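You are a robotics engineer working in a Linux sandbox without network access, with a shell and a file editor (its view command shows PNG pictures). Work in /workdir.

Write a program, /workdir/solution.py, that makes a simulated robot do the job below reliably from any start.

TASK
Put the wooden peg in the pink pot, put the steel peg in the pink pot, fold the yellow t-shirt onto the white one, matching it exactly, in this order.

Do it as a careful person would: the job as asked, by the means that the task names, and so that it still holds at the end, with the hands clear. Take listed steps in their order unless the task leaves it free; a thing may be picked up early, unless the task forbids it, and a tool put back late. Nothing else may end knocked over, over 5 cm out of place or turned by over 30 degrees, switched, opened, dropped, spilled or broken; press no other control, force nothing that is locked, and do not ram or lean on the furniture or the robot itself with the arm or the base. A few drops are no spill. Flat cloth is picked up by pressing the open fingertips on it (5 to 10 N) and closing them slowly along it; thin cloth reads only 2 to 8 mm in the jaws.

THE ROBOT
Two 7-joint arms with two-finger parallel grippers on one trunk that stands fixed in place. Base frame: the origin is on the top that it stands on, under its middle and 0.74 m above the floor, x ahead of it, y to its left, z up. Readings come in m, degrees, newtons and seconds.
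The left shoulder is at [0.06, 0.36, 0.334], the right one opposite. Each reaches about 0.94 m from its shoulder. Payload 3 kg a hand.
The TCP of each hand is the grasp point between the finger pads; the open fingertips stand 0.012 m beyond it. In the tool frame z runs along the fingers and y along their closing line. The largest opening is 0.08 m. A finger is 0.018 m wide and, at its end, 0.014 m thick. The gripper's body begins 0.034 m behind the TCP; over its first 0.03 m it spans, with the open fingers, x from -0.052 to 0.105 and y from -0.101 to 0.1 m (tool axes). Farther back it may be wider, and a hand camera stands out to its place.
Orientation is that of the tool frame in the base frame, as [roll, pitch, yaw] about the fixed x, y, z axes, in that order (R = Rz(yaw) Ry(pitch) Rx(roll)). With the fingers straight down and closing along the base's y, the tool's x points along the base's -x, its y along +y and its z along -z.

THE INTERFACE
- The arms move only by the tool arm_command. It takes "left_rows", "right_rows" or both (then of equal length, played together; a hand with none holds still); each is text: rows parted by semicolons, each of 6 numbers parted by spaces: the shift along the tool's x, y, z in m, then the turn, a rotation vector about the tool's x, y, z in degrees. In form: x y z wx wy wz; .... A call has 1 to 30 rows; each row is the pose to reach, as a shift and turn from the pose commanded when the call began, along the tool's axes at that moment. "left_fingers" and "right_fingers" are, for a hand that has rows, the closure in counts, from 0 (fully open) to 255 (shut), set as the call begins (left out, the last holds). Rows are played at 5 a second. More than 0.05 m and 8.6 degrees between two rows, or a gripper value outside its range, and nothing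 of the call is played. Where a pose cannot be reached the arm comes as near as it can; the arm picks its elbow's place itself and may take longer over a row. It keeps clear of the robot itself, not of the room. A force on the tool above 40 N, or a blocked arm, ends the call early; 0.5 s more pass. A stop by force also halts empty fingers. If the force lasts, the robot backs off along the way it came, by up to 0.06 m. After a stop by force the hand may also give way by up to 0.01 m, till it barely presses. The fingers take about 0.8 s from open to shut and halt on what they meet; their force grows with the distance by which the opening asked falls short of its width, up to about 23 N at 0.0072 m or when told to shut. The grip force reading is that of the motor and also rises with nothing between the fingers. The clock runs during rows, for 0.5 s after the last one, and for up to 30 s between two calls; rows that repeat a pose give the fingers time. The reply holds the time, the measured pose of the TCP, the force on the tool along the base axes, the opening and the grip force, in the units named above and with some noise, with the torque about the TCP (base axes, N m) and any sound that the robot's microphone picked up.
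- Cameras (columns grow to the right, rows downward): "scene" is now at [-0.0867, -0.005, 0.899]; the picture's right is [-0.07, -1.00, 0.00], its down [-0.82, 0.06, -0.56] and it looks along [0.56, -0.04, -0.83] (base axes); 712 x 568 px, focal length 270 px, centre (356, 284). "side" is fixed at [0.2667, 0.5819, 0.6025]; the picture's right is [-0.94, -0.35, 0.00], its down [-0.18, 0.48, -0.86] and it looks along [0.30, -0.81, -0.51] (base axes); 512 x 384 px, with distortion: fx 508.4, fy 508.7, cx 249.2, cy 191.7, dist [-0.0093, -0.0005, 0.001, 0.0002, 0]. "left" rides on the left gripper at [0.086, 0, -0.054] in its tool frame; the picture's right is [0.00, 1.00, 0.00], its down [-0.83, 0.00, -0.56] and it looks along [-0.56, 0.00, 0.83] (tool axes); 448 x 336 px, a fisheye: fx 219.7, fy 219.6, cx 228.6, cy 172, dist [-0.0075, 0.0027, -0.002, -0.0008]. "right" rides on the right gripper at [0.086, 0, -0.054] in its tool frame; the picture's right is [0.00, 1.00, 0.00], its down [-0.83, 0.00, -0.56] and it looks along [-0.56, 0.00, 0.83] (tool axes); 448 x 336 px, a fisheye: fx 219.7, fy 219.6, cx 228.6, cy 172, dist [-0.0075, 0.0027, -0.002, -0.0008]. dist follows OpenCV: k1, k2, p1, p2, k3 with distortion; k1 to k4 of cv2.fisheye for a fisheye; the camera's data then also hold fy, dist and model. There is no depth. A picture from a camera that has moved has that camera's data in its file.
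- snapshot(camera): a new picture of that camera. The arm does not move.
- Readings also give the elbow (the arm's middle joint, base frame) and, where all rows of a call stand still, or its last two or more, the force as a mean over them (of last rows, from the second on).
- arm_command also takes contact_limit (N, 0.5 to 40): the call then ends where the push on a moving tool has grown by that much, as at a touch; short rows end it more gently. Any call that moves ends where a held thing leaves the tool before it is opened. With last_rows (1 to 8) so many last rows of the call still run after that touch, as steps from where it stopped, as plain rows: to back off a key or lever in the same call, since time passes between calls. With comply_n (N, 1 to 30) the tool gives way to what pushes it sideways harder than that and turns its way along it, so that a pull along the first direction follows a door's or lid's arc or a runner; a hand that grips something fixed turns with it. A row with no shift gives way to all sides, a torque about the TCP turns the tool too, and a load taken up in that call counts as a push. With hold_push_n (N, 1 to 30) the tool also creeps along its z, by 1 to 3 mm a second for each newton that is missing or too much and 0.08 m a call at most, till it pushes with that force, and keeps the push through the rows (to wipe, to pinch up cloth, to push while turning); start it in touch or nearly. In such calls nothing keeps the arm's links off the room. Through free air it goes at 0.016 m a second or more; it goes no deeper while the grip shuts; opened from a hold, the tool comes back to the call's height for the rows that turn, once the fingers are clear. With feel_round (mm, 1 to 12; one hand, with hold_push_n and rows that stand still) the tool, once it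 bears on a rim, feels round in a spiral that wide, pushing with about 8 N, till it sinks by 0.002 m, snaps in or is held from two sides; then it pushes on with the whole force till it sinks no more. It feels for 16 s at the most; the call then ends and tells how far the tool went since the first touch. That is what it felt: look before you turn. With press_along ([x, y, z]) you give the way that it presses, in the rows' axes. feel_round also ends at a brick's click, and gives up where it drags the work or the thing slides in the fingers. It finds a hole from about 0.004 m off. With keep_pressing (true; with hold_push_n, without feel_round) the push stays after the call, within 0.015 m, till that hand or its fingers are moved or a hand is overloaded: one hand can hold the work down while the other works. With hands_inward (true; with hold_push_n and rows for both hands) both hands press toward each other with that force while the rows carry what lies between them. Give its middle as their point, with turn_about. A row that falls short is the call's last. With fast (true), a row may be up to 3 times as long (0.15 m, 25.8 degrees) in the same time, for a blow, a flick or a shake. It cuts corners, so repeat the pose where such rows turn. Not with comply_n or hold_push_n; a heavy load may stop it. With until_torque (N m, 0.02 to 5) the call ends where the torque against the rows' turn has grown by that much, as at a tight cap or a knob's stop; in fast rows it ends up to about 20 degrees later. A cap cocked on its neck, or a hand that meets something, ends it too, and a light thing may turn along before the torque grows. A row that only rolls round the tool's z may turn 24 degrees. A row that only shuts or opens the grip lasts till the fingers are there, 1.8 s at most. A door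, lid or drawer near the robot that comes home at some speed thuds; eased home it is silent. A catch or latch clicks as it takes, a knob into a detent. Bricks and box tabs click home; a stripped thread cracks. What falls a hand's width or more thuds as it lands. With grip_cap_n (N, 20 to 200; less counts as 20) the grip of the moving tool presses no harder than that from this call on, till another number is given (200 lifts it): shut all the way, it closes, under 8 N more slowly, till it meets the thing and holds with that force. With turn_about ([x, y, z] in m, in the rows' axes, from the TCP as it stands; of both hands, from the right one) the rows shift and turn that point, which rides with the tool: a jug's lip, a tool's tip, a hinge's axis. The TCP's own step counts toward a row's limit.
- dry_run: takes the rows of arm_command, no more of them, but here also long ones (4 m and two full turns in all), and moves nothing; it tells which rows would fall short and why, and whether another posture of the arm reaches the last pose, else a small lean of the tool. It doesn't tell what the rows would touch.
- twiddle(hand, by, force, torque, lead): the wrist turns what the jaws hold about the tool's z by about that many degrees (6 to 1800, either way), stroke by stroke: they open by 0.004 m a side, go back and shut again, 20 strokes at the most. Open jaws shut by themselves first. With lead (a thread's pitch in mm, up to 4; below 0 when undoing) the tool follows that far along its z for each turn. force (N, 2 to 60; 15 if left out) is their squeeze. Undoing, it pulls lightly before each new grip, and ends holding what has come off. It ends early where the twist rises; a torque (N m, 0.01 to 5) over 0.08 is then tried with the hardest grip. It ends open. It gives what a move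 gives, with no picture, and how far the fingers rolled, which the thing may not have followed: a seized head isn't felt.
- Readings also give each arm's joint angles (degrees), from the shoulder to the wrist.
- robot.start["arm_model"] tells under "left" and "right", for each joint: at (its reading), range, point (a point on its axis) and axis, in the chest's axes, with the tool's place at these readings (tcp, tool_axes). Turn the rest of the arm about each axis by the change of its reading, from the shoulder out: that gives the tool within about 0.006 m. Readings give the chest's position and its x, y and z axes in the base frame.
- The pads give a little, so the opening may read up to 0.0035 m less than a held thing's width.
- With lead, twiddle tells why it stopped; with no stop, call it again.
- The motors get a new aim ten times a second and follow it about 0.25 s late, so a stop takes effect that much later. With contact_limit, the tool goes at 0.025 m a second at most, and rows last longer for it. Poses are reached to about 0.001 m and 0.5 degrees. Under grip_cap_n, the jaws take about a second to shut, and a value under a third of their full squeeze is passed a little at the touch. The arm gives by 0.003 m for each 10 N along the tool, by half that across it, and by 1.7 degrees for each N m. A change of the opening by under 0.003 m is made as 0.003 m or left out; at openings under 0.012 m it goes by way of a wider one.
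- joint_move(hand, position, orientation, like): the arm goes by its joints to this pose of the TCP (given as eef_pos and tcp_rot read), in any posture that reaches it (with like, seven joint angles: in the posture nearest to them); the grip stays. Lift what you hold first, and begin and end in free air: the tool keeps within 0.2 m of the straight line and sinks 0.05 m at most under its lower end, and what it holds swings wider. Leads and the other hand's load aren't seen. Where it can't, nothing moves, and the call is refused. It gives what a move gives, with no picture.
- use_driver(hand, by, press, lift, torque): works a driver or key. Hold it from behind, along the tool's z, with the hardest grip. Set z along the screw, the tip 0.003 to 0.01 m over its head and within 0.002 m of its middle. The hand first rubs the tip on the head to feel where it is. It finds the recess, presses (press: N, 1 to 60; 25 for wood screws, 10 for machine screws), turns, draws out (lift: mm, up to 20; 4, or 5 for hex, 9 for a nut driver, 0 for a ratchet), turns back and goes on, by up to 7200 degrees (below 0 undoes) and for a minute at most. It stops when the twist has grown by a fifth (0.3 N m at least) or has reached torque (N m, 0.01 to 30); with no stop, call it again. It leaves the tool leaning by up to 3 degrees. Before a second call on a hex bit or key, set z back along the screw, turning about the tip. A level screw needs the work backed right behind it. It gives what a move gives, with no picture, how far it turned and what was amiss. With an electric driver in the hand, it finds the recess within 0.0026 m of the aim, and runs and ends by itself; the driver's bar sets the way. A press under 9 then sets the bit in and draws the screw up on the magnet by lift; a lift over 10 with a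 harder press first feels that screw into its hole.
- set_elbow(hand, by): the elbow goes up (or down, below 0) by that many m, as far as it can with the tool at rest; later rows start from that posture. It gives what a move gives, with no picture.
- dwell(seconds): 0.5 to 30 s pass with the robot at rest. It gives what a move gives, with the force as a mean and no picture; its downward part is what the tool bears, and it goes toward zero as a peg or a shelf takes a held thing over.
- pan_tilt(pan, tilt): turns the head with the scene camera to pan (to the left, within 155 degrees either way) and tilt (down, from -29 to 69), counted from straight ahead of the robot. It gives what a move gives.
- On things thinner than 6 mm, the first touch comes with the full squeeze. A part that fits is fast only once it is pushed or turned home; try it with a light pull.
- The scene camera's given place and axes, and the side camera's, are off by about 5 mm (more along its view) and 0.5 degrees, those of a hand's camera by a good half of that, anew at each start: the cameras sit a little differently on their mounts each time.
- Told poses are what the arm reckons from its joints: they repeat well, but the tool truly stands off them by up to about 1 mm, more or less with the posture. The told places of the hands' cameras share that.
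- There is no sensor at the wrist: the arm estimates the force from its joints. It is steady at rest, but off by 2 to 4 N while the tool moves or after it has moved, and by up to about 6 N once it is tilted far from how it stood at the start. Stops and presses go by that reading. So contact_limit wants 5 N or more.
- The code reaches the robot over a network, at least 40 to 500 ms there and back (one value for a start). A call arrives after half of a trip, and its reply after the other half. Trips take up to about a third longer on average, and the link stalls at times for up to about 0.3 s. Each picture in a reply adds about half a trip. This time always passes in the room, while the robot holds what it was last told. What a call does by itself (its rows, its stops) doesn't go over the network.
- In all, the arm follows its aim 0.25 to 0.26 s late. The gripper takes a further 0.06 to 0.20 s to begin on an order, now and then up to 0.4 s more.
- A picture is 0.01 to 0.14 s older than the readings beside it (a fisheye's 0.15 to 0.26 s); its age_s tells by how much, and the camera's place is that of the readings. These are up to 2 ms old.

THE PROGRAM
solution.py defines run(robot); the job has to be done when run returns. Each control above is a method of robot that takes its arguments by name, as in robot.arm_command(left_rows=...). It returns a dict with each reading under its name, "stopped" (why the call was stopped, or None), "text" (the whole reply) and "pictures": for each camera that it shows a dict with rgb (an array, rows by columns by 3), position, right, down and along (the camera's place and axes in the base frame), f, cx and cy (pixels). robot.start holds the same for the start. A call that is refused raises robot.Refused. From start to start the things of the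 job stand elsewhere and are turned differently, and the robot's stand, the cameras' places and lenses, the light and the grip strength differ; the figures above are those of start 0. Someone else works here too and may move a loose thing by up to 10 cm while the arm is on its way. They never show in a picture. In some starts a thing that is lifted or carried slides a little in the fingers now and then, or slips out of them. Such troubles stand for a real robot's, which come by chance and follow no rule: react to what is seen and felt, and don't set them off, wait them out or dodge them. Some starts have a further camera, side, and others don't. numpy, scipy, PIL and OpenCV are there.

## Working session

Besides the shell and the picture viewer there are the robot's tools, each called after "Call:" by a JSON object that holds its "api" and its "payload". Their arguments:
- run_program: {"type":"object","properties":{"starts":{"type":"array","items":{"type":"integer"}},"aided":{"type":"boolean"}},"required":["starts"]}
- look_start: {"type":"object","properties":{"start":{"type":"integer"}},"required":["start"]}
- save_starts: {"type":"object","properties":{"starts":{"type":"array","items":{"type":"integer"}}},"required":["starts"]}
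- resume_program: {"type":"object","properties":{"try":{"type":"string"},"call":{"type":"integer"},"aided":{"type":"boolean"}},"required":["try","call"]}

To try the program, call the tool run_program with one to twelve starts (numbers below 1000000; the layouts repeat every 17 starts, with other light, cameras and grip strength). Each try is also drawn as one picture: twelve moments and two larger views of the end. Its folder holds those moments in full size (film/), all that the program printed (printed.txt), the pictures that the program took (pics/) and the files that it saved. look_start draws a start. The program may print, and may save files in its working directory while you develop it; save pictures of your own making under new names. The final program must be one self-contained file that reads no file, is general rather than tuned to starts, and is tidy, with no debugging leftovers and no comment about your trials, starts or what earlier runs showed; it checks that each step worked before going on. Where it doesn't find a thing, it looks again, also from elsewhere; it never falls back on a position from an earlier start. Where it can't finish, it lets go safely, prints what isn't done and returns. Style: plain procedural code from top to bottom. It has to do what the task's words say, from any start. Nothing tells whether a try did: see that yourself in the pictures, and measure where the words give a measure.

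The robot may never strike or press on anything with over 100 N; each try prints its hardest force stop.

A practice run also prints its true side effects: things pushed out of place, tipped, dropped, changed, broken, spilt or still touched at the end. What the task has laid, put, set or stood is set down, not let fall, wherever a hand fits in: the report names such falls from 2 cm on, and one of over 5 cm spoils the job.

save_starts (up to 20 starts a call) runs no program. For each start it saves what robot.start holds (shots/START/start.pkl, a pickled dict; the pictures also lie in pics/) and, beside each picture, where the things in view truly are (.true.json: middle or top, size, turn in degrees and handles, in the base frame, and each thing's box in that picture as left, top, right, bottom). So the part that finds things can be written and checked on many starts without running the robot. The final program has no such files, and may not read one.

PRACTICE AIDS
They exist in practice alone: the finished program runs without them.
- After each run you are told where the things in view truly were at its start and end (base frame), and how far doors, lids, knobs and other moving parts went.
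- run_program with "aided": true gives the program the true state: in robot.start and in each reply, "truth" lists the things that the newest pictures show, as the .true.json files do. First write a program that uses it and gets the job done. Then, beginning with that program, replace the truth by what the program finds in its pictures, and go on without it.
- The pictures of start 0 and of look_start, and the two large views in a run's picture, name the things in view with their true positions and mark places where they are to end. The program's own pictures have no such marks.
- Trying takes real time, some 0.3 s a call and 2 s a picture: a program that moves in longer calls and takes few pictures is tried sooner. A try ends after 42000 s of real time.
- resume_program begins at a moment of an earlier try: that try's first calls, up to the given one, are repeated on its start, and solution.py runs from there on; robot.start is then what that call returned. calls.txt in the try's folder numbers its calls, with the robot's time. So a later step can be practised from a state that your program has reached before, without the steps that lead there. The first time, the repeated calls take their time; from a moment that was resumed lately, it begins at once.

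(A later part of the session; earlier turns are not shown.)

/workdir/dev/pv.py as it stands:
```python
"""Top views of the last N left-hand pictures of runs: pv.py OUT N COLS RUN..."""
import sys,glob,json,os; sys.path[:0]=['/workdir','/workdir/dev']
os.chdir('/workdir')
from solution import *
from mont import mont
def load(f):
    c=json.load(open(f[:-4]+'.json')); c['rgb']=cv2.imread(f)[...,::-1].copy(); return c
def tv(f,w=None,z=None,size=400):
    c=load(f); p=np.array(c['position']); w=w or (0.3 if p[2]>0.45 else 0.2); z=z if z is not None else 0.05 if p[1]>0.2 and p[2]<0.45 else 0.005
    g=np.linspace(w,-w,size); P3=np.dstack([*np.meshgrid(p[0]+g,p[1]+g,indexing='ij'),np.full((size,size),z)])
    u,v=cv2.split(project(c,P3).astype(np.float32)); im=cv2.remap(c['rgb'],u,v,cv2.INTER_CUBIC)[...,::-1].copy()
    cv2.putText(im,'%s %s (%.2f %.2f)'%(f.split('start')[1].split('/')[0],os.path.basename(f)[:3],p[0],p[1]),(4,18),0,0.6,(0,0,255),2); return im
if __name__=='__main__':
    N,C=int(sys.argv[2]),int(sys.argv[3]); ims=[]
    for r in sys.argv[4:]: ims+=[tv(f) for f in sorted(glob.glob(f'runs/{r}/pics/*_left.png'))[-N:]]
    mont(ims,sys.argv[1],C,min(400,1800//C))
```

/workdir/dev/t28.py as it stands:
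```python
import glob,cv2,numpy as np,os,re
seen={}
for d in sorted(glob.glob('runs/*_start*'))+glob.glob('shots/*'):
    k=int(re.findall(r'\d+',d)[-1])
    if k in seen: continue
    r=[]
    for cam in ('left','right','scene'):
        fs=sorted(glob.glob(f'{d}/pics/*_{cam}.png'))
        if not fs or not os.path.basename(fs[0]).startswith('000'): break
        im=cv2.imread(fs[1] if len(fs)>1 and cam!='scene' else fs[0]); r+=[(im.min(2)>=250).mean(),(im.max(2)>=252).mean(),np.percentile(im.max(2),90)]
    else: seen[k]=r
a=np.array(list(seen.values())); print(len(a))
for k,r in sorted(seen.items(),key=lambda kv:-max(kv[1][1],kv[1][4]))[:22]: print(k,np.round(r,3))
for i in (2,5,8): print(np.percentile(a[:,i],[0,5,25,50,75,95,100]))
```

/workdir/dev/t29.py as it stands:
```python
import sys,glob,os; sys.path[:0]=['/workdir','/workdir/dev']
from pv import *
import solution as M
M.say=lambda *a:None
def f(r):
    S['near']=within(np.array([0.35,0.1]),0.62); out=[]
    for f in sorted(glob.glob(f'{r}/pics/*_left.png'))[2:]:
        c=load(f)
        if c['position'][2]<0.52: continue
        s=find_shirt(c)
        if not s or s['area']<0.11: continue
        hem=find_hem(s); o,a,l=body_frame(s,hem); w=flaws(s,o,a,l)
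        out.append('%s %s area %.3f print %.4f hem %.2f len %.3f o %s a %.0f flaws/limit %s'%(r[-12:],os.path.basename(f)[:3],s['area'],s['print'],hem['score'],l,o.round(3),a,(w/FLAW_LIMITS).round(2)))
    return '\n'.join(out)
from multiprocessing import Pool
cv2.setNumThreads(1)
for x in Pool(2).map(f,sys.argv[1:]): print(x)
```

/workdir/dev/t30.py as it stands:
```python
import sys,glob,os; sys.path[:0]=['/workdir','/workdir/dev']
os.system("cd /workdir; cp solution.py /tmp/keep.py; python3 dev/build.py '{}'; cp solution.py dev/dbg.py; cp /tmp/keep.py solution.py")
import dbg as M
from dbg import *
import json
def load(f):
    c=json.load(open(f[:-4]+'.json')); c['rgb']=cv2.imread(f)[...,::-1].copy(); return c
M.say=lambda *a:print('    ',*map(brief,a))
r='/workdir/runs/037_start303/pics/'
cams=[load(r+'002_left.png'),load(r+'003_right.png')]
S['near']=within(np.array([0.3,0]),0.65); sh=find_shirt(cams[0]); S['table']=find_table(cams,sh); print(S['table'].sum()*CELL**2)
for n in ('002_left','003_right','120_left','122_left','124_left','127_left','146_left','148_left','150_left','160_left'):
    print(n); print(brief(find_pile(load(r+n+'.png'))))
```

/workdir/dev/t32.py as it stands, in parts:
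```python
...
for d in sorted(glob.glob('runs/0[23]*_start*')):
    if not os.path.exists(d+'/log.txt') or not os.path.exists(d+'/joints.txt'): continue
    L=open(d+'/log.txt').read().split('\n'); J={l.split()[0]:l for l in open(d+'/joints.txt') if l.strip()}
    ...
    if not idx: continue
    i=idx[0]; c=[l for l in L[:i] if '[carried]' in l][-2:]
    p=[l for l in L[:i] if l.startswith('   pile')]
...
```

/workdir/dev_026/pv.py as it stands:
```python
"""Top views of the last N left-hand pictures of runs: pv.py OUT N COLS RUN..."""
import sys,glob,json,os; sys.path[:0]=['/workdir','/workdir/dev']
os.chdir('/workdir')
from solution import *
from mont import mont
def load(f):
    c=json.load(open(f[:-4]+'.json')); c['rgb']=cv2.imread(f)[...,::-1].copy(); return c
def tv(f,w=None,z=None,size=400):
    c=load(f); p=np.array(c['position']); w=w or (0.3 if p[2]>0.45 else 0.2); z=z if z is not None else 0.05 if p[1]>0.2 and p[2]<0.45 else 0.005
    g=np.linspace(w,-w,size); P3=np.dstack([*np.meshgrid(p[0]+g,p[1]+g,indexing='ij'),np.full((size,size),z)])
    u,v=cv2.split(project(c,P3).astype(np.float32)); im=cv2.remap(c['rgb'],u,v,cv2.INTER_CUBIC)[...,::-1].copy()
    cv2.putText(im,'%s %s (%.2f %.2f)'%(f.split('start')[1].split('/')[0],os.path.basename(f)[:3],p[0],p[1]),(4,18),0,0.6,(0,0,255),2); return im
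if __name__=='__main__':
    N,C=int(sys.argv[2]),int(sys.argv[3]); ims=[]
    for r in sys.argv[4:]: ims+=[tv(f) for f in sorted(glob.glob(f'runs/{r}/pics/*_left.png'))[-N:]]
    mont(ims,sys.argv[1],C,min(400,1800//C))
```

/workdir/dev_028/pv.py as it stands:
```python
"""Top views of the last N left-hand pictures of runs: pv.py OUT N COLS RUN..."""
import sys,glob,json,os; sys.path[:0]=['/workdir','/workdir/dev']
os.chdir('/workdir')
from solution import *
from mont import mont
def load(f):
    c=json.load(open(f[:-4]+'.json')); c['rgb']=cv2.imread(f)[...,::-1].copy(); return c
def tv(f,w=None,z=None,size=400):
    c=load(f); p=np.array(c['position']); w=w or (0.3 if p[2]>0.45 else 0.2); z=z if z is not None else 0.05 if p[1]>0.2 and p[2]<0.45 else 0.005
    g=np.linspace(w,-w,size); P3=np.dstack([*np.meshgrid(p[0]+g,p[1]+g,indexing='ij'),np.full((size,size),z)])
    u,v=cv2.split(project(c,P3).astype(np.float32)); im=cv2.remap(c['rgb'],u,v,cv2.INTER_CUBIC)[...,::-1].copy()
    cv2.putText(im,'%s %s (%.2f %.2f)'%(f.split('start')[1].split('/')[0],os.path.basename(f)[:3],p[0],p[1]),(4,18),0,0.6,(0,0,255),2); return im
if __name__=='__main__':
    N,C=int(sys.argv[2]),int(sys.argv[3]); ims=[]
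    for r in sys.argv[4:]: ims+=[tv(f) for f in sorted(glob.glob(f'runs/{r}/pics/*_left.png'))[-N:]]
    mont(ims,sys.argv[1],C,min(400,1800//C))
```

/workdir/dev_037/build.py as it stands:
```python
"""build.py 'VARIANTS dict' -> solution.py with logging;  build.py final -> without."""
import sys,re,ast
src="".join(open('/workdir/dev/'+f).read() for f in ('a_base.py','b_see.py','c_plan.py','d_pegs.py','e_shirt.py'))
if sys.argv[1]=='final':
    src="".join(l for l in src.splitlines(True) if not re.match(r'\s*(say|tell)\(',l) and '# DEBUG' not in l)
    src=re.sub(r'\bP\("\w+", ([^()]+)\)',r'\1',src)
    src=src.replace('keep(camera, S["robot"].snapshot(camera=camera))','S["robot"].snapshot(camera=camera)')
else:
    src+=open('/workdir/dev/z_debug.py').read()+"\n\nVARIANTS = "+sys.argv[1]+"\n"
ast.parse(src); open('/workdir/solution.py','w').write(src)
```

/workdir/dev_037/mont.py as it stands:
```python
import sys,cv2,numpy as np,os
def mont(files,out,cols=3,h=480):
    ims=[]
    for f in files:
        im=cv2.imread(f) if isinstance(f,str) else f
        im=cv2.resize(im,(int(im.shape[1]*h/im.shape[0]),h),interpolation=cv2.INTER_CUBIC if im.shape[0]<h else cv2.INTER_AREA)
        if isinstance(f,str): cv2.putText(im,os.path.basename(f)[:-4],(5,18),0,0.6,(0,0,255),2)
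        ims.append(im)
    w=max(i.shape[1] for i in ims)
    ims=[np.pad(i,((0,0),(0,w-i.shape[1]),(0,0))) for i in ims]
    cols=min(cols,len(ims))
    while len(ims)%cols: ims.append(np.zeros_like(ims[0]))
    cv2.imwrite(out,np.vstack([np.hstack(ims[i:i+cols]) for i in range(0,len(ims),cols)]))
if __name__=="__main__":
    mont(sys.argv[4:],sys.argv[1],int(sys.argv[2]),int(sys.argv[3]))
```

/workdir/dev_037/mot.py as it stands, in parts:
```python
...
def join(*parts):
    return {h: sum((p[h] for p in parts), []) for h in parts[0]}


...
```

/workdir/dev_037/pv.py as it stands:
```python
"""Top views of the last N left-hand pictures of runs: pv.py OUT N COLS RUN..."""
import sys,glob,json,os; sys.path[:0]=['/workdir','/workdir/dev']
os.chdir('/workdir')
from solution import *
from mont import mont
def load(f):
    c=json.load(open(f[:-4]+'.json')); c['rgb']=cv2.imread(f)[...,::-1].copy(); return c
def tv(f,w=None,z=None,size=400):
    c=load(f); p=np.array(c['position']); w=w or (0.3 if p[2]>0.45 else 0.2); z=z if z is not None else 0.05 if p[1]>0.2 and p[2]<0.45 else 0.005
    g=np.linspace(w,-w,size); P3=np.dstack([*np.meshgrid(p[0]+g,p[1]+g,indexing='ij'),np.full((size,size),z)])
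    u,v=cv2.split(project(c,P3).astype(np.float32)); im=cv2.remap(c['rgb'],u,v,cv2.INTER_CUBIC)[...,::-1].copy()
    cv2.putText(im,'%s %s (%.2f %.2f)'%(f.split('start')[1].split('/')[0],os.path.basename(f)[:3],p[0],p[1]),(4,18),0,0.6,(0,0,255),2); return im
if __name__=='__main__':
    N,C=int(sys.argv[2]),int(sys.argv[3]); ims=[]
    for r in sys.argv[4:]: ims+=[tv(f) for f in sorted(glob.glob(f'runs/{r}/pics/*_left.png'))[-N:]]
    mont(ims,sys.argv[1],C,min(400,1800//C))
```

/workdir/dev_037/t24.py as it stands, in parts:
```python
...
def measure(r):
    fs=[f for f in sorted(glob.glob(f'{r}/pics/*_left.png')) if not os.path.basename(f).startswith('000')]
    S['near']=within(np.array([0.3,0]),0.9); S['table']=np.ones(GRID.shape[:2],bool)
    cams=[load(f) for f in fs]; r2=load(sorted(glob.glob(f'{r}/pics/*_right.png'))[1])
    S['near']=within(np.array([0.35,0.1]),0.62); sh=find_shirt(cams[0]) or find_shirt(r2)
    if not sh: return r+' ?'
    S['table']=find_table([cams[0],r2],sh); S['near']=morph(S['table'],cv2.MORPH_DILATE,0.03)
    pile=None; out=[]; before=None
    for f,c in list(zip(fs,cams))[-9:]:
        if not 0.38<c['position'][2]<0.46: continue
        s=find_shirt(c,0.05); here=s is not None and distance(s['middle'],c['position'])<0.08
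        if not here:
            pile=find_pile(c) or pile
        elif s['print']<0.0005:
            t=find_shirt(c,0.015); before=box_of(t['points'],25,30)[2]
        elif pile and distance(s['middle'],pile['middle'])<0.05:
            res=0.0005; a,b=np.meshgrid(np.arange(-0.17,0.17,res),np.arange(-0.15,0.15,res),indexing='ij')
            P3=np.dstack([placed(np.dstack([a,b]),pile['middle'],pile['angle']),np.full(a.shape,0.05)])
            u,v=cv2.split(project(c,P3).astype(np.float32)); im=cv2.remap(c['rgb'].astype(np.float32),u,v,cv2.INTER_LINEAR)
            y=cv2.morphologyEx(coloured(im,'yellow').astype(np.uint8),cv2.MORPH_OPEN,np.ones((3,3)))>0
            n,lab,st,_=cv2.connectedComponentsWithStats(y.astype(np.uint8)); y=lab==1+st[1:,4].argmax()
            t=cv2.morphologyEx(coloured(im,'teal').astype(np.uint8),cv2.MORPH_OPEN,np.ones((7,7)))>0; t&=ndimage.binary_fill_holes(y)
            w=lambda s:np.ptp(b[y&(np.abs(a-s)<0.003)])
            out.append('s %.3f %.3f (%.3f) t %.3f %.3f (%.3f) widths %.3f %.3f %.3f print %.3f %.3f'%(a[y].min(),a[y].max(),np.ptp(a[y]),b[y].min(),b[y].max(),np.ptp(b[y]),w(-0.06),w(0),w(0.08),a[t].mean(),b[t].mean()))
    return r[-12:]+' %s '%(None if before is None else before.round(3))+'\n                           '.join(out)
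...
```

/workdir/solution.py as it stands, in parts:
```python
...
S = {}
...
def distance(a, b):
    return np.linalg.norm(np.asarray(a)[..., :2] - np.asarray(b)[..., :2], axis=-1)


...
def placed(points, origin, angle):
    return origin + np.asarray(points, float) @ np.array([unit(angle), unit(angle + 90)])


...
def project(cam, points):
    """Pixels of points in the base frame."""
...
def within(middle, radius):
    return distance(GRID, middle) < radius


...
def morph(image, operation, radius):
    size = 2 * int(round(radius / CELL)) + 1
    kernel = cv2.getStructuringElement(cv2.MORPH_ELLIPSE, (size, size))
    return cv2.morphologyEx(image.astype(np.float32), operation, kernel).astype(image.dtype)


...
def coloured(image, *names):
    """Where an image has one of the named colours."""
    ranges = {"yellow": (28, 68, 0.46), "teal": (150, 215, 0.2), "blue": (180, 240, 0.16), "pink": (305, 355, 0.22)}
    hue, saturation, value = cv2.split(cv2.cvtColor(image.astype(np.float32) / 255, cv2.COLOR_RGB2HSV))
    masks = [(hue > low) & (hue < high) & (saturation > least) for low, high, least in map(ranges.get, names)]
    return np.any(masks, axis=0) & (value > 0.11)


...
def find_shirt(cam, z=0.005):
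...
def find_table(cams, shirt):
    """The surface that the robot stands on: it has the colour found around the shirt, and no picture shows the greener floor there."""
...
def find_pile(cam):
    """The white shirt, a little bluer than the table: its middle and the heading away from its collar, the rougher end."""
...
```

```bash
cd /workdir; cat > dev/t33.py <<'EOF'
"""The shirt on the pile in the pile's frame, with the turn of its star."""
import sys,glob,os,re; sys.path[:0]=['/workdir','/workdir/dev']
import numpy as np
from pv import *
import solution as M
M.say=lambda *a:None
def measure(r):
    fs=[f for f in sorted(glob.glob(f'{r}/pics/*_left.png')) if not os.path.basename(f).startswith('000')]
    cams=[load(f) for f in fs[:1]+fs[-9:]]; r2=load(sorted(glob.glob(f'{r}/pics/*_right.png'))[1])
    S['near']=within(np.array([0.35,0.1]),0.62); sh=find_shirt(cams[0]) or find_shirt(r2)
    if not sh: return None
    S['table']=find_table([cams[0],r2],sh); S['near']=morph(S['table'],cv2.MORPH_DILATE,0.03)
    pile=None
    for c in cams[1:]:
        if not 0.38<c['position'][2]<0.46: continue
        s=find_shirt(c,0.05); here=s is not None and distance(s['middle'],c['position'])<0.08
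        if not here: pile=find_pile(c) or pile
        elif s['print']>0.0005 and pile and distance(s['middle'],pile['middle'])<0.05:
            res=0.0005; a,b=np.meshgrid(np.arange(-0.15,0.15,res),np.arange(-0.13,0.13,res),indexing='ij')
            P3=np.dstack([placed(np.dstack([a,b]),pile['middle'],pile['angle']),np.full(a.shape,0.055)])
            u,v=cv2.split(project(c,P3).astype(np.float32)); im=cv2.remap(c['rgb'].astype(np.float32),u,v,cv2.INTER_LINEAR)
            t=cv2.morphologyEx(coloured(im,'teal').astype(np.uint8),cv2.MORPH_OPEN,np.ones((5,5)))>0; t&=(np.abs(a-0.03)<0.06)&(np.abs(b)<0.07)
            z=(a[t]-a[t].mean())+1j*(b[t]-b[t].mean()); ang=np.degrees(np.angle(-(z**5).sum()))/5
            w=''
            if os.path.exists(r+'/log.txt'):
                L=open(r+'/log.txt').read().split('misfit')[0].split('\n'); l=[l for l in L if '[carried]' in l][-2]; w=' '.join(re.findall(r'w(\d\.\d+)',l))
            im=im[...,::-1].astype(np.uint8).copy(); cv2.rectangle(im,(260-189,300-229),(260+189,300+229),(255,0,0),1); cv2.line(im,(260,0),(260,600),(255,0,0),1)
            cv2.putText(im,'%s %+.0f %s'%(r[-3:],ang,w),(4,24),0,0.9,(0,0,255),2)
            return cv2.resize(im,(260,300),interpolation=cv2.INTER_AREA),'%s star %+.1f t %+.3f area %.4f %s'%(r[-12:],ang,b[t].mean(),t.sum()*res**2,w)
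if __name__=='__main__':
    from multiprocessing import Pool
    cv2.setNumThreads(1)
    R=[x for x in Pool(2).map(measure,sys.argv[1:]) if x]
    for x in R: print(x[1])
    ims=[x[0] for x in R]; n=min(7,len(ims)); ims+=[0*ims[0]]*(-len(ims)%n)
    cv2.imwrite('v/m.png',np.vstack([np.hstack(ims[i:i+n]) for i in range(0,len(ims),n)]))
EOF
python3 dev/t33.py runs/025_start* runs/028_start* runs/037_start*
```

```text
025_start241 star +1.1 t -0.002 area 0.0021 0.0056 0.0056
025_start243 star +0.3 t -0.008 area 0.0022 0.0064 0.0064
025_start247 star -0.2 t -0.008 area 0.0021 0.0061 0.0058
025_start249 star +1.7 t -0.008 area 0.0022 0.0042 0.0034
025_start252 star -1.9 t +0.009 area 0.0020 0.0070 0.0063
028_start255 star -3.2 t -0.010 area 0.0021 0.0055 0.0057
028_start256 star -1.0 t -0.006 area 0.0023 0.0049 0.0060
028_start258 star -5.7 t +0.004 area 0.0019 0.0059 0.0022
028_start261 star -2.7 t +0.001 area 0.0023 0.0058 0.0048
028_start262 star -1.6 t -0.009 area 0.0021 0.0057 0.0065
028_start263 star +3.1 t -0.013 area 0.0022 0.0050 0.0055
028_start264 star -4.7 t -0.003 area 0.0020 0.0060 0.0057
028_start265 star +3.8 t -0.007 area 0.0022 0.0054 0.0068
028_start266 star -7.8 t +0.012 area 0.0017 0.0059 0.0018
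028_start267 star +2.3 t +0.006 area 0.0020 0.0065 0.0050
028_start287 star +3.5 t -0.006 area 0.0020 0.0050 0.0060
037_start294 star -3.6 t +0.002 area 0.0021 
037_start295 star +7.7 t -0.016 area 0.0019 
037_start296 star +2.6 t +0.001 area 0.0018 
037_start297 star +0.6 t -0.004 area 0.0021 
037_start298 star +0.5 t -0.004 area 0.0016 
037_start299 star +0.1 t +0.006 area 0.0020 
037_start300 star +1.0 t -0.004 area 0.0019 
037_start301 star -2.0 t -0.012 area 0.0019 
037_start302 star -3.8 t -0.001 area 0.0017 
037_start305 star +0.4 t -0.008 area 0.0021 
```

View /workdir/v/m.png

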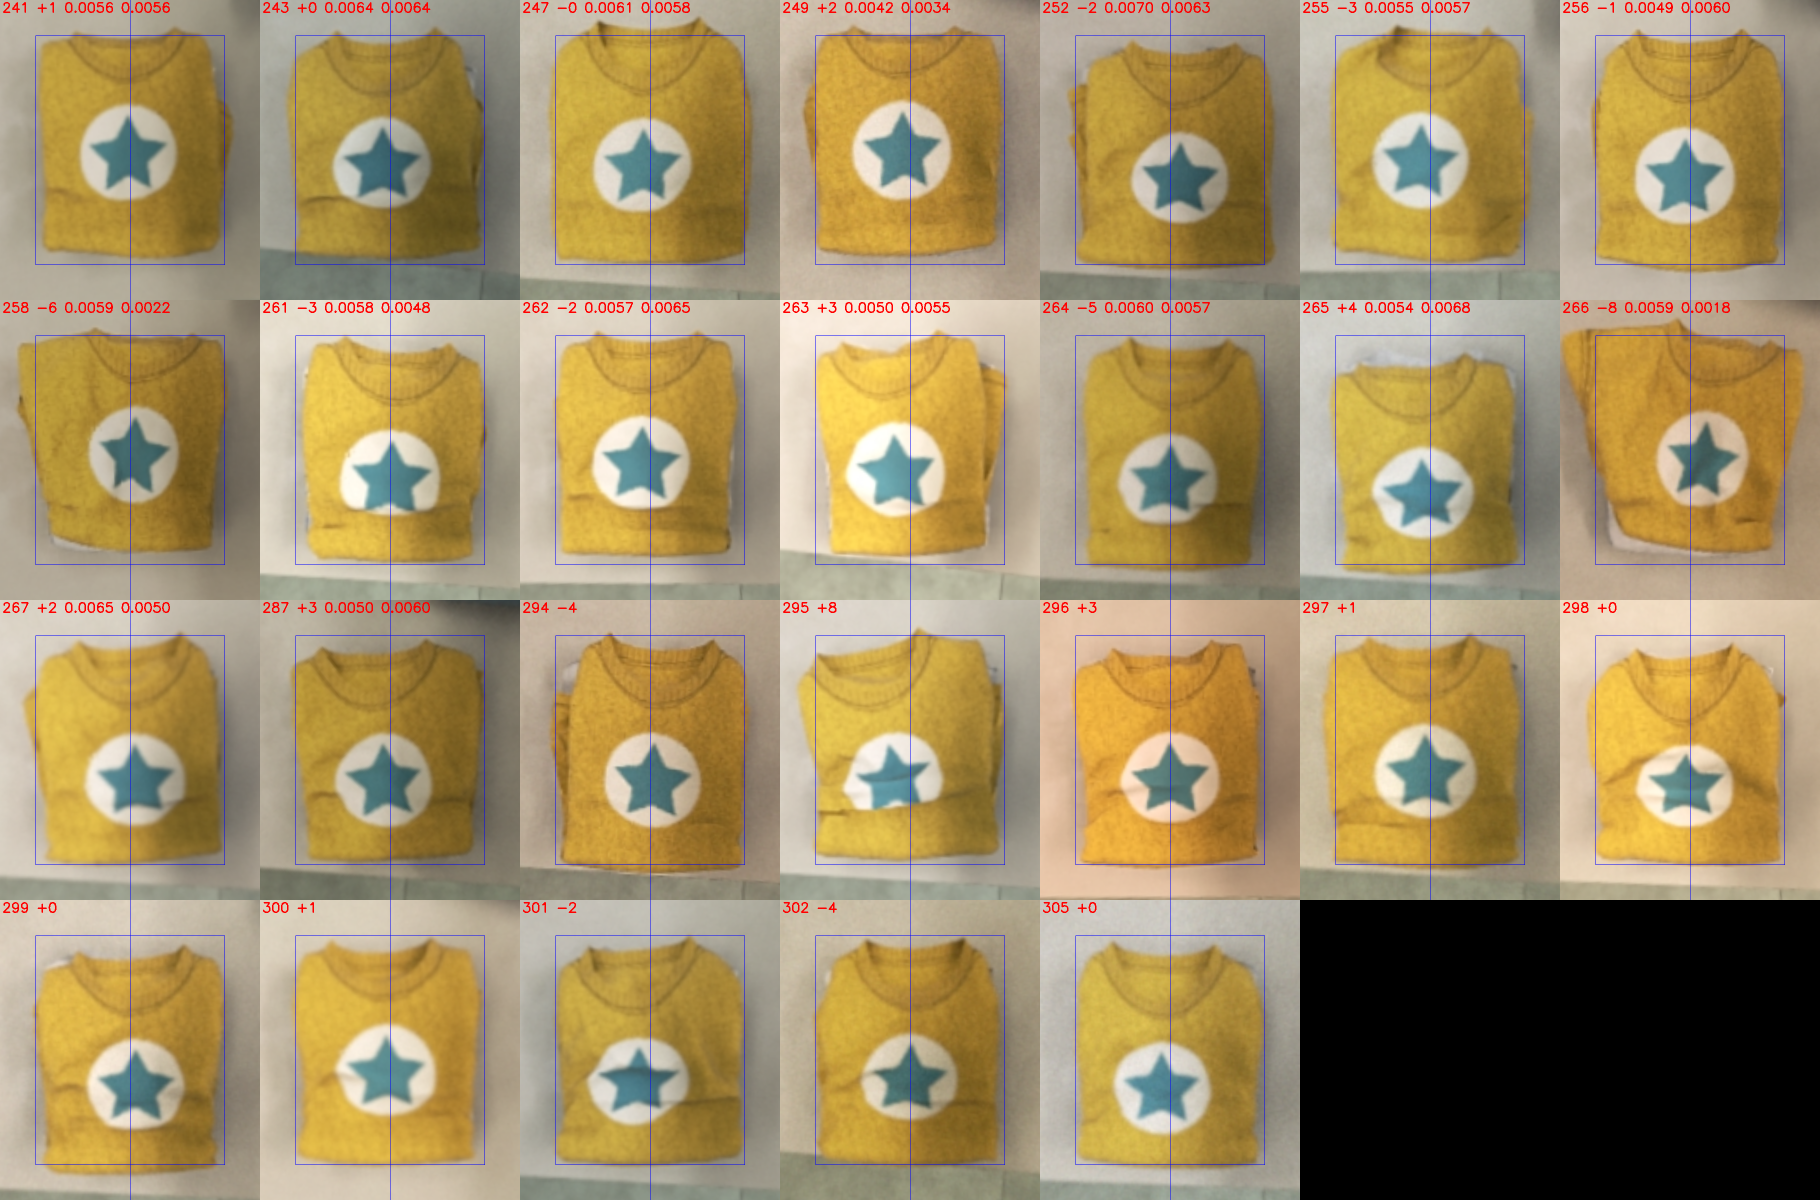

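```bash
cd /workdir; python3 dev/t29.py runs/025_start* runs/028_start* runs/037_start* | grep -v '^$' | awk '$6<0.0005' | cut -c1-150; diff <(sed -n '/^def lay_on/,/^def matches/p' dev_025/e_shirt.py) <(sed -n '/^def lay_on/,/^def matches/p' dev_028/e_shirt.py); diff <(sed -n '/^def let_go/,/^def carry/p' dev_025/e_shirt.py) <(sed -n '/^def let_go/,/^def carry/p' dev/e_shirt.py)
```

```text
025_start240 057 area 0.140 print 0.0000 hem 1.00 len 0.430 o [ 0.254 -0.055] a 28 flaws/limit [ 0.    0.03  0.   -1.4 ]
025_start241 093 area 0.135 print 0.0000 hem 1.00 len 0.422 o [ 0.253 -0.066] a 27 flaws/limit [ 0.    0.    0.04 -1.53]
025_start242 041 area 0.136 print 0.0000 hem 1.00 len 0.425 o [ 0.264 -0.078] a 31 flaws/limit [ 0.    0.07  0.05 -2.12]
025_start242 187 area 0.131 print 0.0000 hem 1.00 len 0.422 o [ 0.274 -0.101] a 36 flaws/limit [ 0.26  1.93  0.35 -2.06]
025_start242 198 area 0.132 print 0.0000 hem 1.00 len 0.419 o [ 0.265 -0.096] a 34 flaws/limit [ 0.09  1.45  0.34 -3.16]
025_start243 083 area 0.112 print 0.0000 hem 1.00 len 0.352 o [ 0.458 -0.032] a 98 flaws/limit [ 1.39 21.35  0.76 -0.62]
025_start243 098 area 0.135 print 0.0000 hem 1.00 len 0.422 o [ 0.254 -0.059] a 27 flaws/limit [ 0.02  0.21  0.19 -2.26]
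025_start244 043 area 0.140 print 0.0000 hem 1.00 len 0.427 o [ 0.254 -0.075] a 32 flaws/limit [ 0.    0.01  0.01 -1.66]
025_start244 163 area 0.115 print 0.0000 hem 0.97 len 0.407 o [ 0.487 -0.003] a 86 flaws/limit [4.5  2.71 1.19 2.88]
025_start244 176 area 0.122 print 0.0000 hem 0.99 len 0.416 o [ 0.269 -0.096] a 41 flaws/limit [ 1.94  4.17  0.98 -0.89]
025_start244 188 area 0.121 print 0.0000 hem 0.99 len 0.413 o [ 0.274 -0.099] a 42 flaws/limit [ 2.62  5.13  1.02 -3.51]
025_start244 202 area 0.121 print 0.0000 hem 1.00 len 0.413 o [ 0.272 -0.104] a 41 flaws/limit [ 1.91  4.14  1.04 -3.33]
025_start245 041 area 0.142 print 0.0000 hem 1.00 len 0.431 o [ 0.261 -0.076] a 31 flaws/limit [ 0.    0.    0.03 -1.5 ]
025_start245 157 area 0.137 print 0.0000 hem 1.00 len 0.417 o [ 0.256 -0.076] a 33 flaws/limit [ 0.    0.1   0.09 -0.39]
025_start246 043 area 0.136 print 0.0000 hem 1.00 len 0.429 o [ 0.25  -0.059] a 27 flaws/limit [0.02 0.   0.06 1.39]
025_start246 060 area 0.137 print 0.0000 hem 1.00 len 0.424 o [ 0.253 -0.054] a 27 flaws/limit [ 0.    0.06  0.02 -1.36]
025_start246 238 area 0.133 print 0.0000 hem 0.95 len 0.410 o [ 0.442 -0.175] a 93 flaws/limit [ 6.7   0.71  1.15 -5.2 ]
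025_start246 254 area 0.121 print 0.0000 hem 0.98 len 0.402 o [ 0.257 -0.056] a 24 flaws/limit [ 3.12  2.33  0.43 -1.42]
025_start247 097 area 0.140 print 0.0000 hem 1.00 len 0.431 o [ 0.253 -0.062] a 29 flaws/limit [ 0.    0.32  0.03 -2.32]
025_start249 096 area 0.145 print 0.0000 hem 1.00 len 0.434 o [ 0.263 -0.076] a 34 flaws/limit [ 0.    0.25  0.08 -1.75]
025_start250 059 area 0.136 print 0.0000 hem 0.99 len 0.426 o [ 0.255 -0.071] a 27 flaws/limit [ 0.01  0.63  0.02 -1.33]
025_start250 204 area 0.115 print 0.0000 hem 0.84 len 0.330 o [ 0.465 -0.112] a 101 flaws/limit [23.34 33.9   1.43 -9.28]
025_start252 083 area 0.136 print 0.0000 hem 0.99 len 0.422 o [ 0.27  -0.088] a 32 flaws/limit [ 0.    0.21  0.06 -2.1 ]
025_start253 101 area 0.129 print 0.0000 hem 0.99 len 0.429 o [ 0.244 -0.06 ] a 42 flaws/limit [ 0.44  2.23  1.02 -1.94]
025_start253 114 area 0.132 print 0.0000 hem 0.99 len 0.430 o [ 0.242 -0.056] a 42 flaws/limit [ 0.    0.91  0.93 -0.71]
028_start255 095 area 0.123 print 0.0000 hem 0.99 len 0.417 o [ 0.256 -0.059] a 29 flaws/limit [ 1.8   1.2   0.79 -2.84]
028_start255 110 area 0.130 print 0.0000 hem 1.00 len 0.424 o [ 0.262 -0.065] a 31 flaws/limit [ 0.44  1.65  0.38 -2.15]
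028_start255 123 area 0.129 print 0.0000 hem 1.00 len 0.423 o [ 0.256 -0.06 ] a 30 flaws/limit [ 0.54  1.71  0.46 -2.32]
028_start256 080 area 0.111 print 0.0000 hem 0.98 len 0.342 o [0.423 0.   ] a 88 flaws/limit [ 1.81 26.96  0.76 -1.41]
028_start256 094 area 0.141 print 0.0000 hem 1.00 len 0.434 o [ 0.246 -0.077] a 40 flaws/limit [ 0.01  0.21  0.02 -1.51]
028_start258 081 area 0.145 print 0.0000 hem 1.00 len 0.436 o [ 0.252 -0.065] a 28 flaws/limit [ 0.    0.    0.01 -0.77]
028_start261 082 area 0.138 print 0.0000 hem 1.00 len 0.428 o [ 0.254 -0.078] a 29 flaws/limit [ 0.    0.15  0.07 -1.04]
028_start262 088 area 0.138 print 0.0000 hem 1.00 len 0.426 o [ 0.253 -0.081] a 38 flaws/limit [ 0.    0.    0.01 -1.59]
028_start263 096 area 0.141 print 0.0000 hem 1.00 len 0.429 o [ 0.252 -0.053] a 26 flaws/limit [ 0.    0.    0.12 -0.96]
028_start264 098 area 0.139 print 0.0000 hem 1.00 len 0.427 o [ 0.254 -0.066] a 24 flaws/limit [ 0.    0.1   0.22 -1.25]
028_start265 080 area 0.136 print 0.0000 hem 1.00 len 0.423 o [ 0.255 -0.072] a 38 flaws/limit [ 0.    0.09  0.08 -1.66]
028_start266 097 area 0.140 print 0.0000 hem 1.00 len 0.426 o [ 0.265 -0.069] a 31 flaws/limit [ 0.    0.07  0.05 -2.87]
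028_start267 080 area 0.112 print 0.0000 hem 0.99 len 0.347 o [ 0.451 -0.026] a 96 flaws/limit [ 1.9  26.79  1.22 -2.74]
028_start267 095 area 0.139 print 0.0000 hem 1.00 len 0.426 o [ 0.258 -0.084] a 32 flaws/limit [ 0.    0.    0.02 -1.63]
028_start287 092 area 0.141 print 0.0000 hem 1.00 len 0.428 o [0.202 0.005] a 43 flaws/limit [ 0.    0.    0.25 -1.07]
037_start294 084 area 0.112 print 0.0000 hem 0.98 len 0.346 o [ 0.419 -0.008] a 87 flaws/limit [ 1.91 26.01  0.77 -2.95]
037_start294 098 area 0.141 print 0.0000 hem 1.00 len 0.436 o [ 0.248 -0.05 ] a 27 flaws/limit [ 0.    0.15  0.09 -0.83]
037_start295 080 area 0.132 print 0.0000 hem 1.00 len 0.413 o [ 0.256 -0.079] a 32 flaws/limit [ 0.01  0.5   0.55 -2.16]
037_start296 088 area 0.144 print 0.0000 hem 1.00 len 0.432 o [ 0.269 -0.077] a 32 flaws/limit [ 0.    0.    0.19 -1.92]
037_start297 082 area 0.138 print 0.0000 hem 1.00 len 0.425 o [ 0.257 -0.051] a 26 flaws/limit [ 0.    0.31  0.12 -1.65]
037_start298 097 area 0.136 print 0.0000 hem 0.99 len 0.426 o [ 0.255 -0.076] a 29 flaws/limit [ 0.09  0.31  0.02 -2.83]
037_start299 082 area 0.141 print 0.0000 hem 1.00 len 0.431 o [ 0.249 -0.077] a 37 flaws/limit [ 0.    0.    0.02 -0.55]
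037_start300 084 area 0.134 print 0.0000 hem 1.00 len 0.419 o [ 0.264 -0.077] a 37 flaws/limit [ 0.    0.1   0.15 -1.87]
037_start301 093 area 0.141 print 0.0000 hem 1.00 len 0.428 o [ 0.261 -0.072] a 32 flaws/limit [ 0.    0.22  0.2  -2.47]
037_start302 100 area 0.134 print 0.0000 hem 1.00 len 0.418 o [ 0.257 -0.053] a 29 flaws/limit [ 0.    0.    0.11 -2.4 ]
037_start303 082 area 0.142 print 0.0000 hem 1.00 len 0.431 o [ 0.256 -0.078] a 36 flaws/limit [ 0.    0.    0.   -1.45]
037_start304 102 area 0.135 print 0.0000 hem 1.00 len 0.423 o [ 0.207 -0.   ] a 49 flaws/limit [ 0.96  3.07  1.   -0.95]
037_start304 114 area 0.135 print 0.0000 hem 1.00 len 0.423 o [ 0.206 -0.003] a 49 flaws/limit [ 0.85  3.04  0.94 -1.13]
037_start304 125 area 0.135 print 0.0000 hem 1.00 len 0.423 o [ 0.207 -0.003] a 49 flaws/limit [ 1.05  3.04  0.96 -0.73]
037_start305 099 area 0.137 print 0.0000 hem 0.99 len 0.426 o [ 0.244 -0.064] a 34 flaws/limit [ 0.    0.18  0.02 -3.06]
4c4
<     hang, touch, end = length - 0.015, P("touch", -0.132), length / 2 - 0.022
---
>     hang, touch, end = length - 0.015, P("touch", -0.132), length / 2 - 0.019
11,16d10
< 
< 
< def overhang(pile, side):
<     """How far the shirt reaches over one long side of the pile, seen from that side, where the pile does not hide it."""
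<     shirt = find_shirt(look("left", placed([0, side * 0.16], pile["middle"], pile["angle"]), 0.45, -90), PILE_TOP)
<     return np.percentile(side * local(shirt["points"], pile["middle"], pile["angle"])[:, 1], 99.8) - PILE_SIZE[1] / 2 if shirt else 0
```

```bash
cd /workdir; python3 - <<'EOF'
import sys,glob; sys.path[:0]=['/workdir','/workdir/dev']
from pv import *
fs=[glob.glob('runs/%s/pics/%s_left.png'%x)[0] for x in [('037_start304','102'),('028_start287','092'),('025_start253','101'),('025_start253','114'),('025_start244','202'),('028_start255','123'),('025_start242','198'),('037_start302','100')]]
mont([tv(f,0.36,0.005,450) for f in fs],'v/m.png',4,450)
EOF
```

```text
(no output)
```

View /workdir/v/m.png

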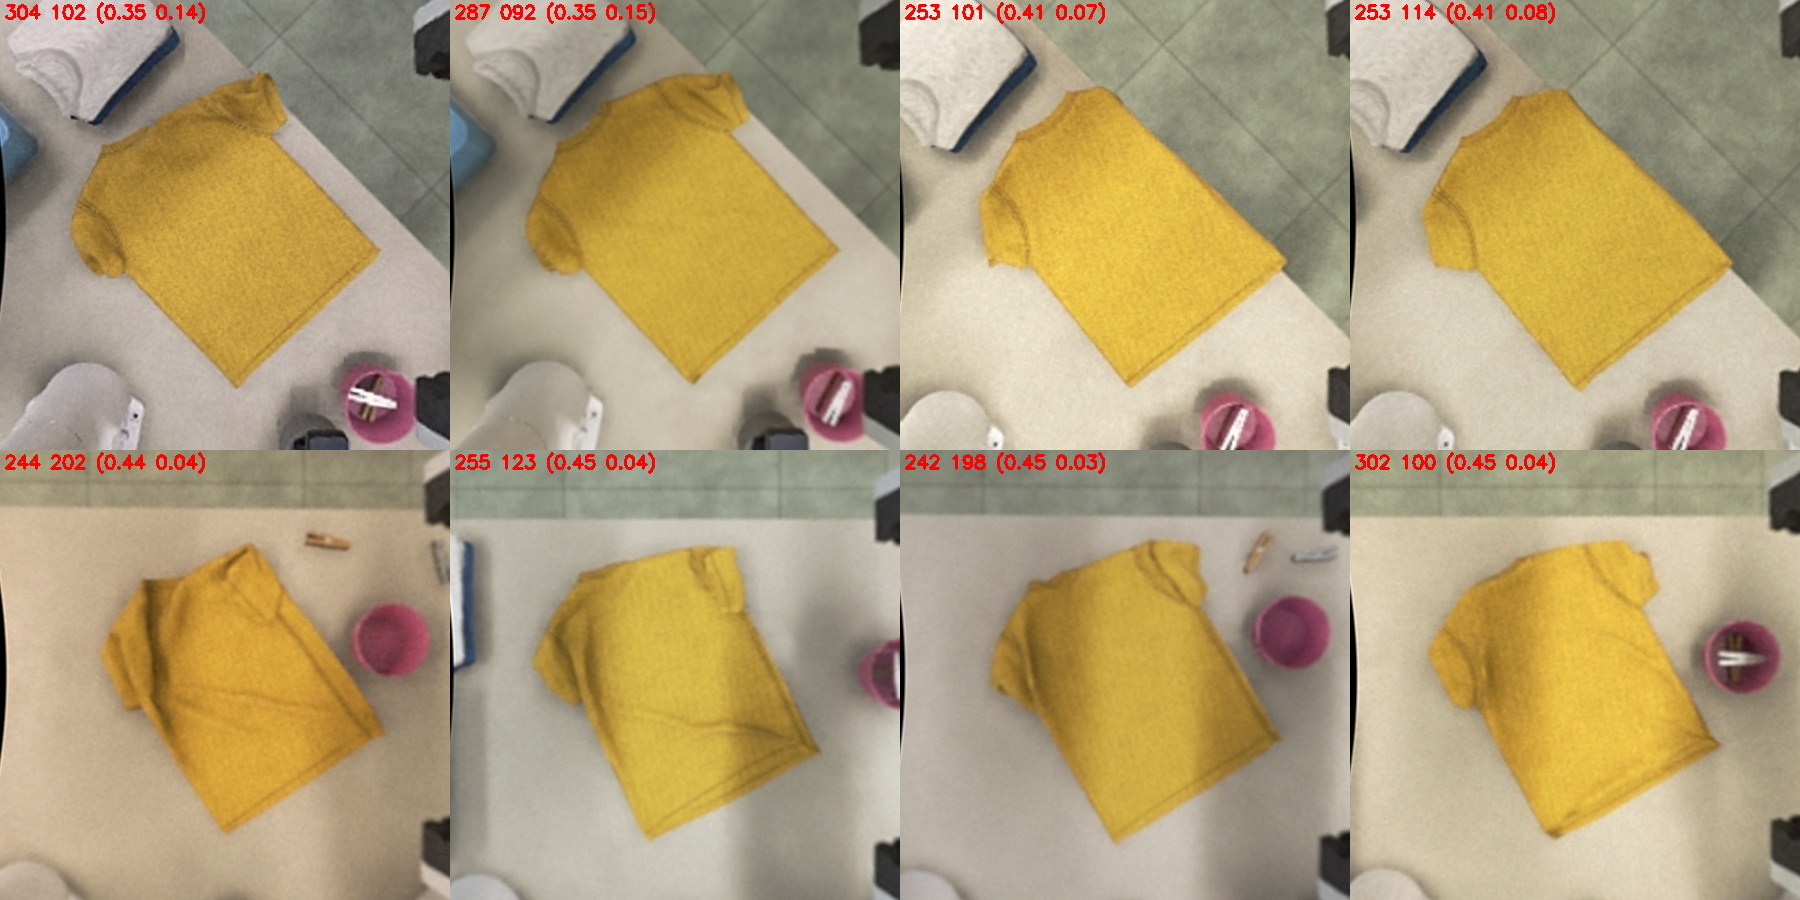

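```bash
cd /workdir; sed -i "s/sh=find_shirt(cams\[0\]);/sh=find_shirt(cams[0]) or find_shirt(cams[1]);/" dev/t30.py; python3 dev/t30.py; python3 dev/t28.py; python3 - <<'EOF'
import cv2,numpy as np
ims=[cv2.imread('/workdir/runs/037_start303/pics/%s.png'%n) for n in ('002_left','003_right','120_left','122_left','124_left','127_left','146_left','148_left')]
cv2.imwrite('/workdir/v/m.png',np.vstack([np.hstack(ims[:4]),np.hstack(ims[4:])]))
EOF
```

```text
0.7496039999999999
002_left
        fit {middle:[0.540 0.494] angle:5 score:0.071} 2.983 0.957 0.083
{middle:[0.540 0.494] angle:5 score:0.071}
003_right
        fit {middle:[0.540 0.488] angle:8 score:0.114} 4 0.723 0.037
None
120_left
        fit {middle:[0.600 0.502] angle:178 score:0.059} 5 0.939 0.035
None
122_left
        fit {middle:[0.550 0.494] angle:7 score:0.063} 1.293 1.000 0.014
None
124_left
        fit {middle:[0.256 0.618] angle:0.500 score:0.100} 30 0.119 0.039
None
127_left
        fit {middle:[0.546 0.496] angle:6 score:0.070} 3 0.984 0.078
{middle:[0.546 0.496] angle:6 score:0.070}
146_left
        fit {middle:[0.270 0.352] angle:-70 score:0.047} 0.101 0.969 -0.026
None
148_left
        fit {middle:[0.500 0.440] angle:-55 score:0.036} 0.909 0.989 0.0001
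None
150_left
        fit {middle:[0.594 0.230] angle:178 score:0.071} 2.329 0.971 0.029
{middle:[0.594 0.230] angle:178 score:0.071}
160_left
        fit {middle:[0.578 0.150] angle:40 score:0.063} 12 0.940 -0.014
None
132
303 [2.34e-01 3.68e-01 2.55e+02 0.00e+00 1.60e-02 2.40e+02 1.00e-03 4.80e-02
 2.26e+02]
302 [0.00e+00 0.00e+00 2.23e+02 2.60e-02 3.01e-01 2.55e+02 1.40e-02 6.10e-02
 2.28e+02]
209 [0.00e+00 0.00e+00 2.10e+02 7.30e-02 2.56e-01 2.55e+02 3.00e-03 1.70e-02
 2.12e+02]
17 [0.00e+00 0.00e+00 2.04e+02 8.00e-02 2.36e-01 2.55e+02 1.80e-02 2.70e-02
 2.22e+02]
210 [0.00e+00 0.00e+00 2.26e+02 5.40e-02 2.36e-01 2.55e+02 3.00e-03 1.00e-02
 2.12e+02]
245 [2.00e-03 1.58e-01 2.54e+02 0.00e+00 0.00e+00 1.85e+02 0.00e+00 0.00e+00
 2.02e+02]
1001 [0.00e+00 0.00e+00 2.19e+02 1.10e-02 1.41e-01 2.54e+02 3.80e-02 6.30e-02
 2.37e+02]
103 [0.00e+00 0.00e+00 2.27e+02 0.00e+00 1.31e-01 2.53e+02 0.00e+00 9.00e-03
 2.19e+02]
260 [0.00e+00 0.00e+00 1.88e+02 3.20e-02 1.18e-01 2.54e+02 1.00e-03 1.60e-02
 2.17e+02]
220 [0.00e+00 0.00e+00 2.23e+02 0.00e+00 1.16e-01 2.52e+02 1.10e-02 2.90e-02
 2.16e+02]
232 [0.00e+00 0.00e+00 2.21e+02 1.50e-02 1.04e-01 2.52e+02 1.41e-01 2.14e-01
 2.55e+02]
105 [0.00e+00 0.00e+00 2.29e+02 2.00e-03 9.30e-02 2.51e+02 8.40e-02 8.60e-02
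 2.45e+02]
113 [0.00e+00 0.00e+00 2.31e+02 0.00e+00 7.80e-02 2.49e+02 5.70e-02 7.00e-02
 2.34e+02]
14 [0.00e+00 0.00e+00 2.33e+02 0.00e+00 7.40e-02 2.46e+02 0.00e+00 0.00e+00
 1.96e+02]
151 [0.00e+00 0.00e+00 1.92e+02 1.00e-03 6.80e-02 2.48e+02 6.00e-02 6.20e-02
 2.32e+02]
4 [1.00e-03 4.10e-02 2.48e+02 0.00e+00 0.00e+00 1.87e+02 6.50e-02 6.60e-02
 2.38e+02]
257 [0.00e+00 0.00e+00 1.98e+02 5.00e-03 3.80e-02 2.46e+02 6.50e-02 7.40e-02
 2.37e+02]
208 [0.00e+00 1.20e-02 2.33e+02 1.00e-03 2.90e-02 2.46e+02 5.00e-03 6.90e-02
 2.38e+02]
121 [0.00e+00 0.00e+00 2.03e+02 0.00e+00 2.20e-02 2.43e+02 7.00e-03 1.00e-02
 2.04e+02]
304 [0.00e+00 0.00e+00 1.99e+02 4.00e-03 2.20e-02 2.28e+02 1.00e-02 5.70e-02
 2.36e+02]
114 [0.00e+00 0.00e+00 2.27e+02 0.00e+00 2.00e-02 2.44e+02 0.00e+00 0.00e+00
 2.08e+02]
123 [0.00e+00 0.00e+00 2.13e+02 0.00e+00 1.90e-02 2.23e+02 0.00e+00 0.00e+00
 2.11e+02]
[135.   184.55 198.   210.5  223.25 240.   255.  ]
[170.   179.55 197.   214.   228.5  252.45 255.  ]
[184.   194.1  205.   217.   229.25 245.45 255.  ]
```

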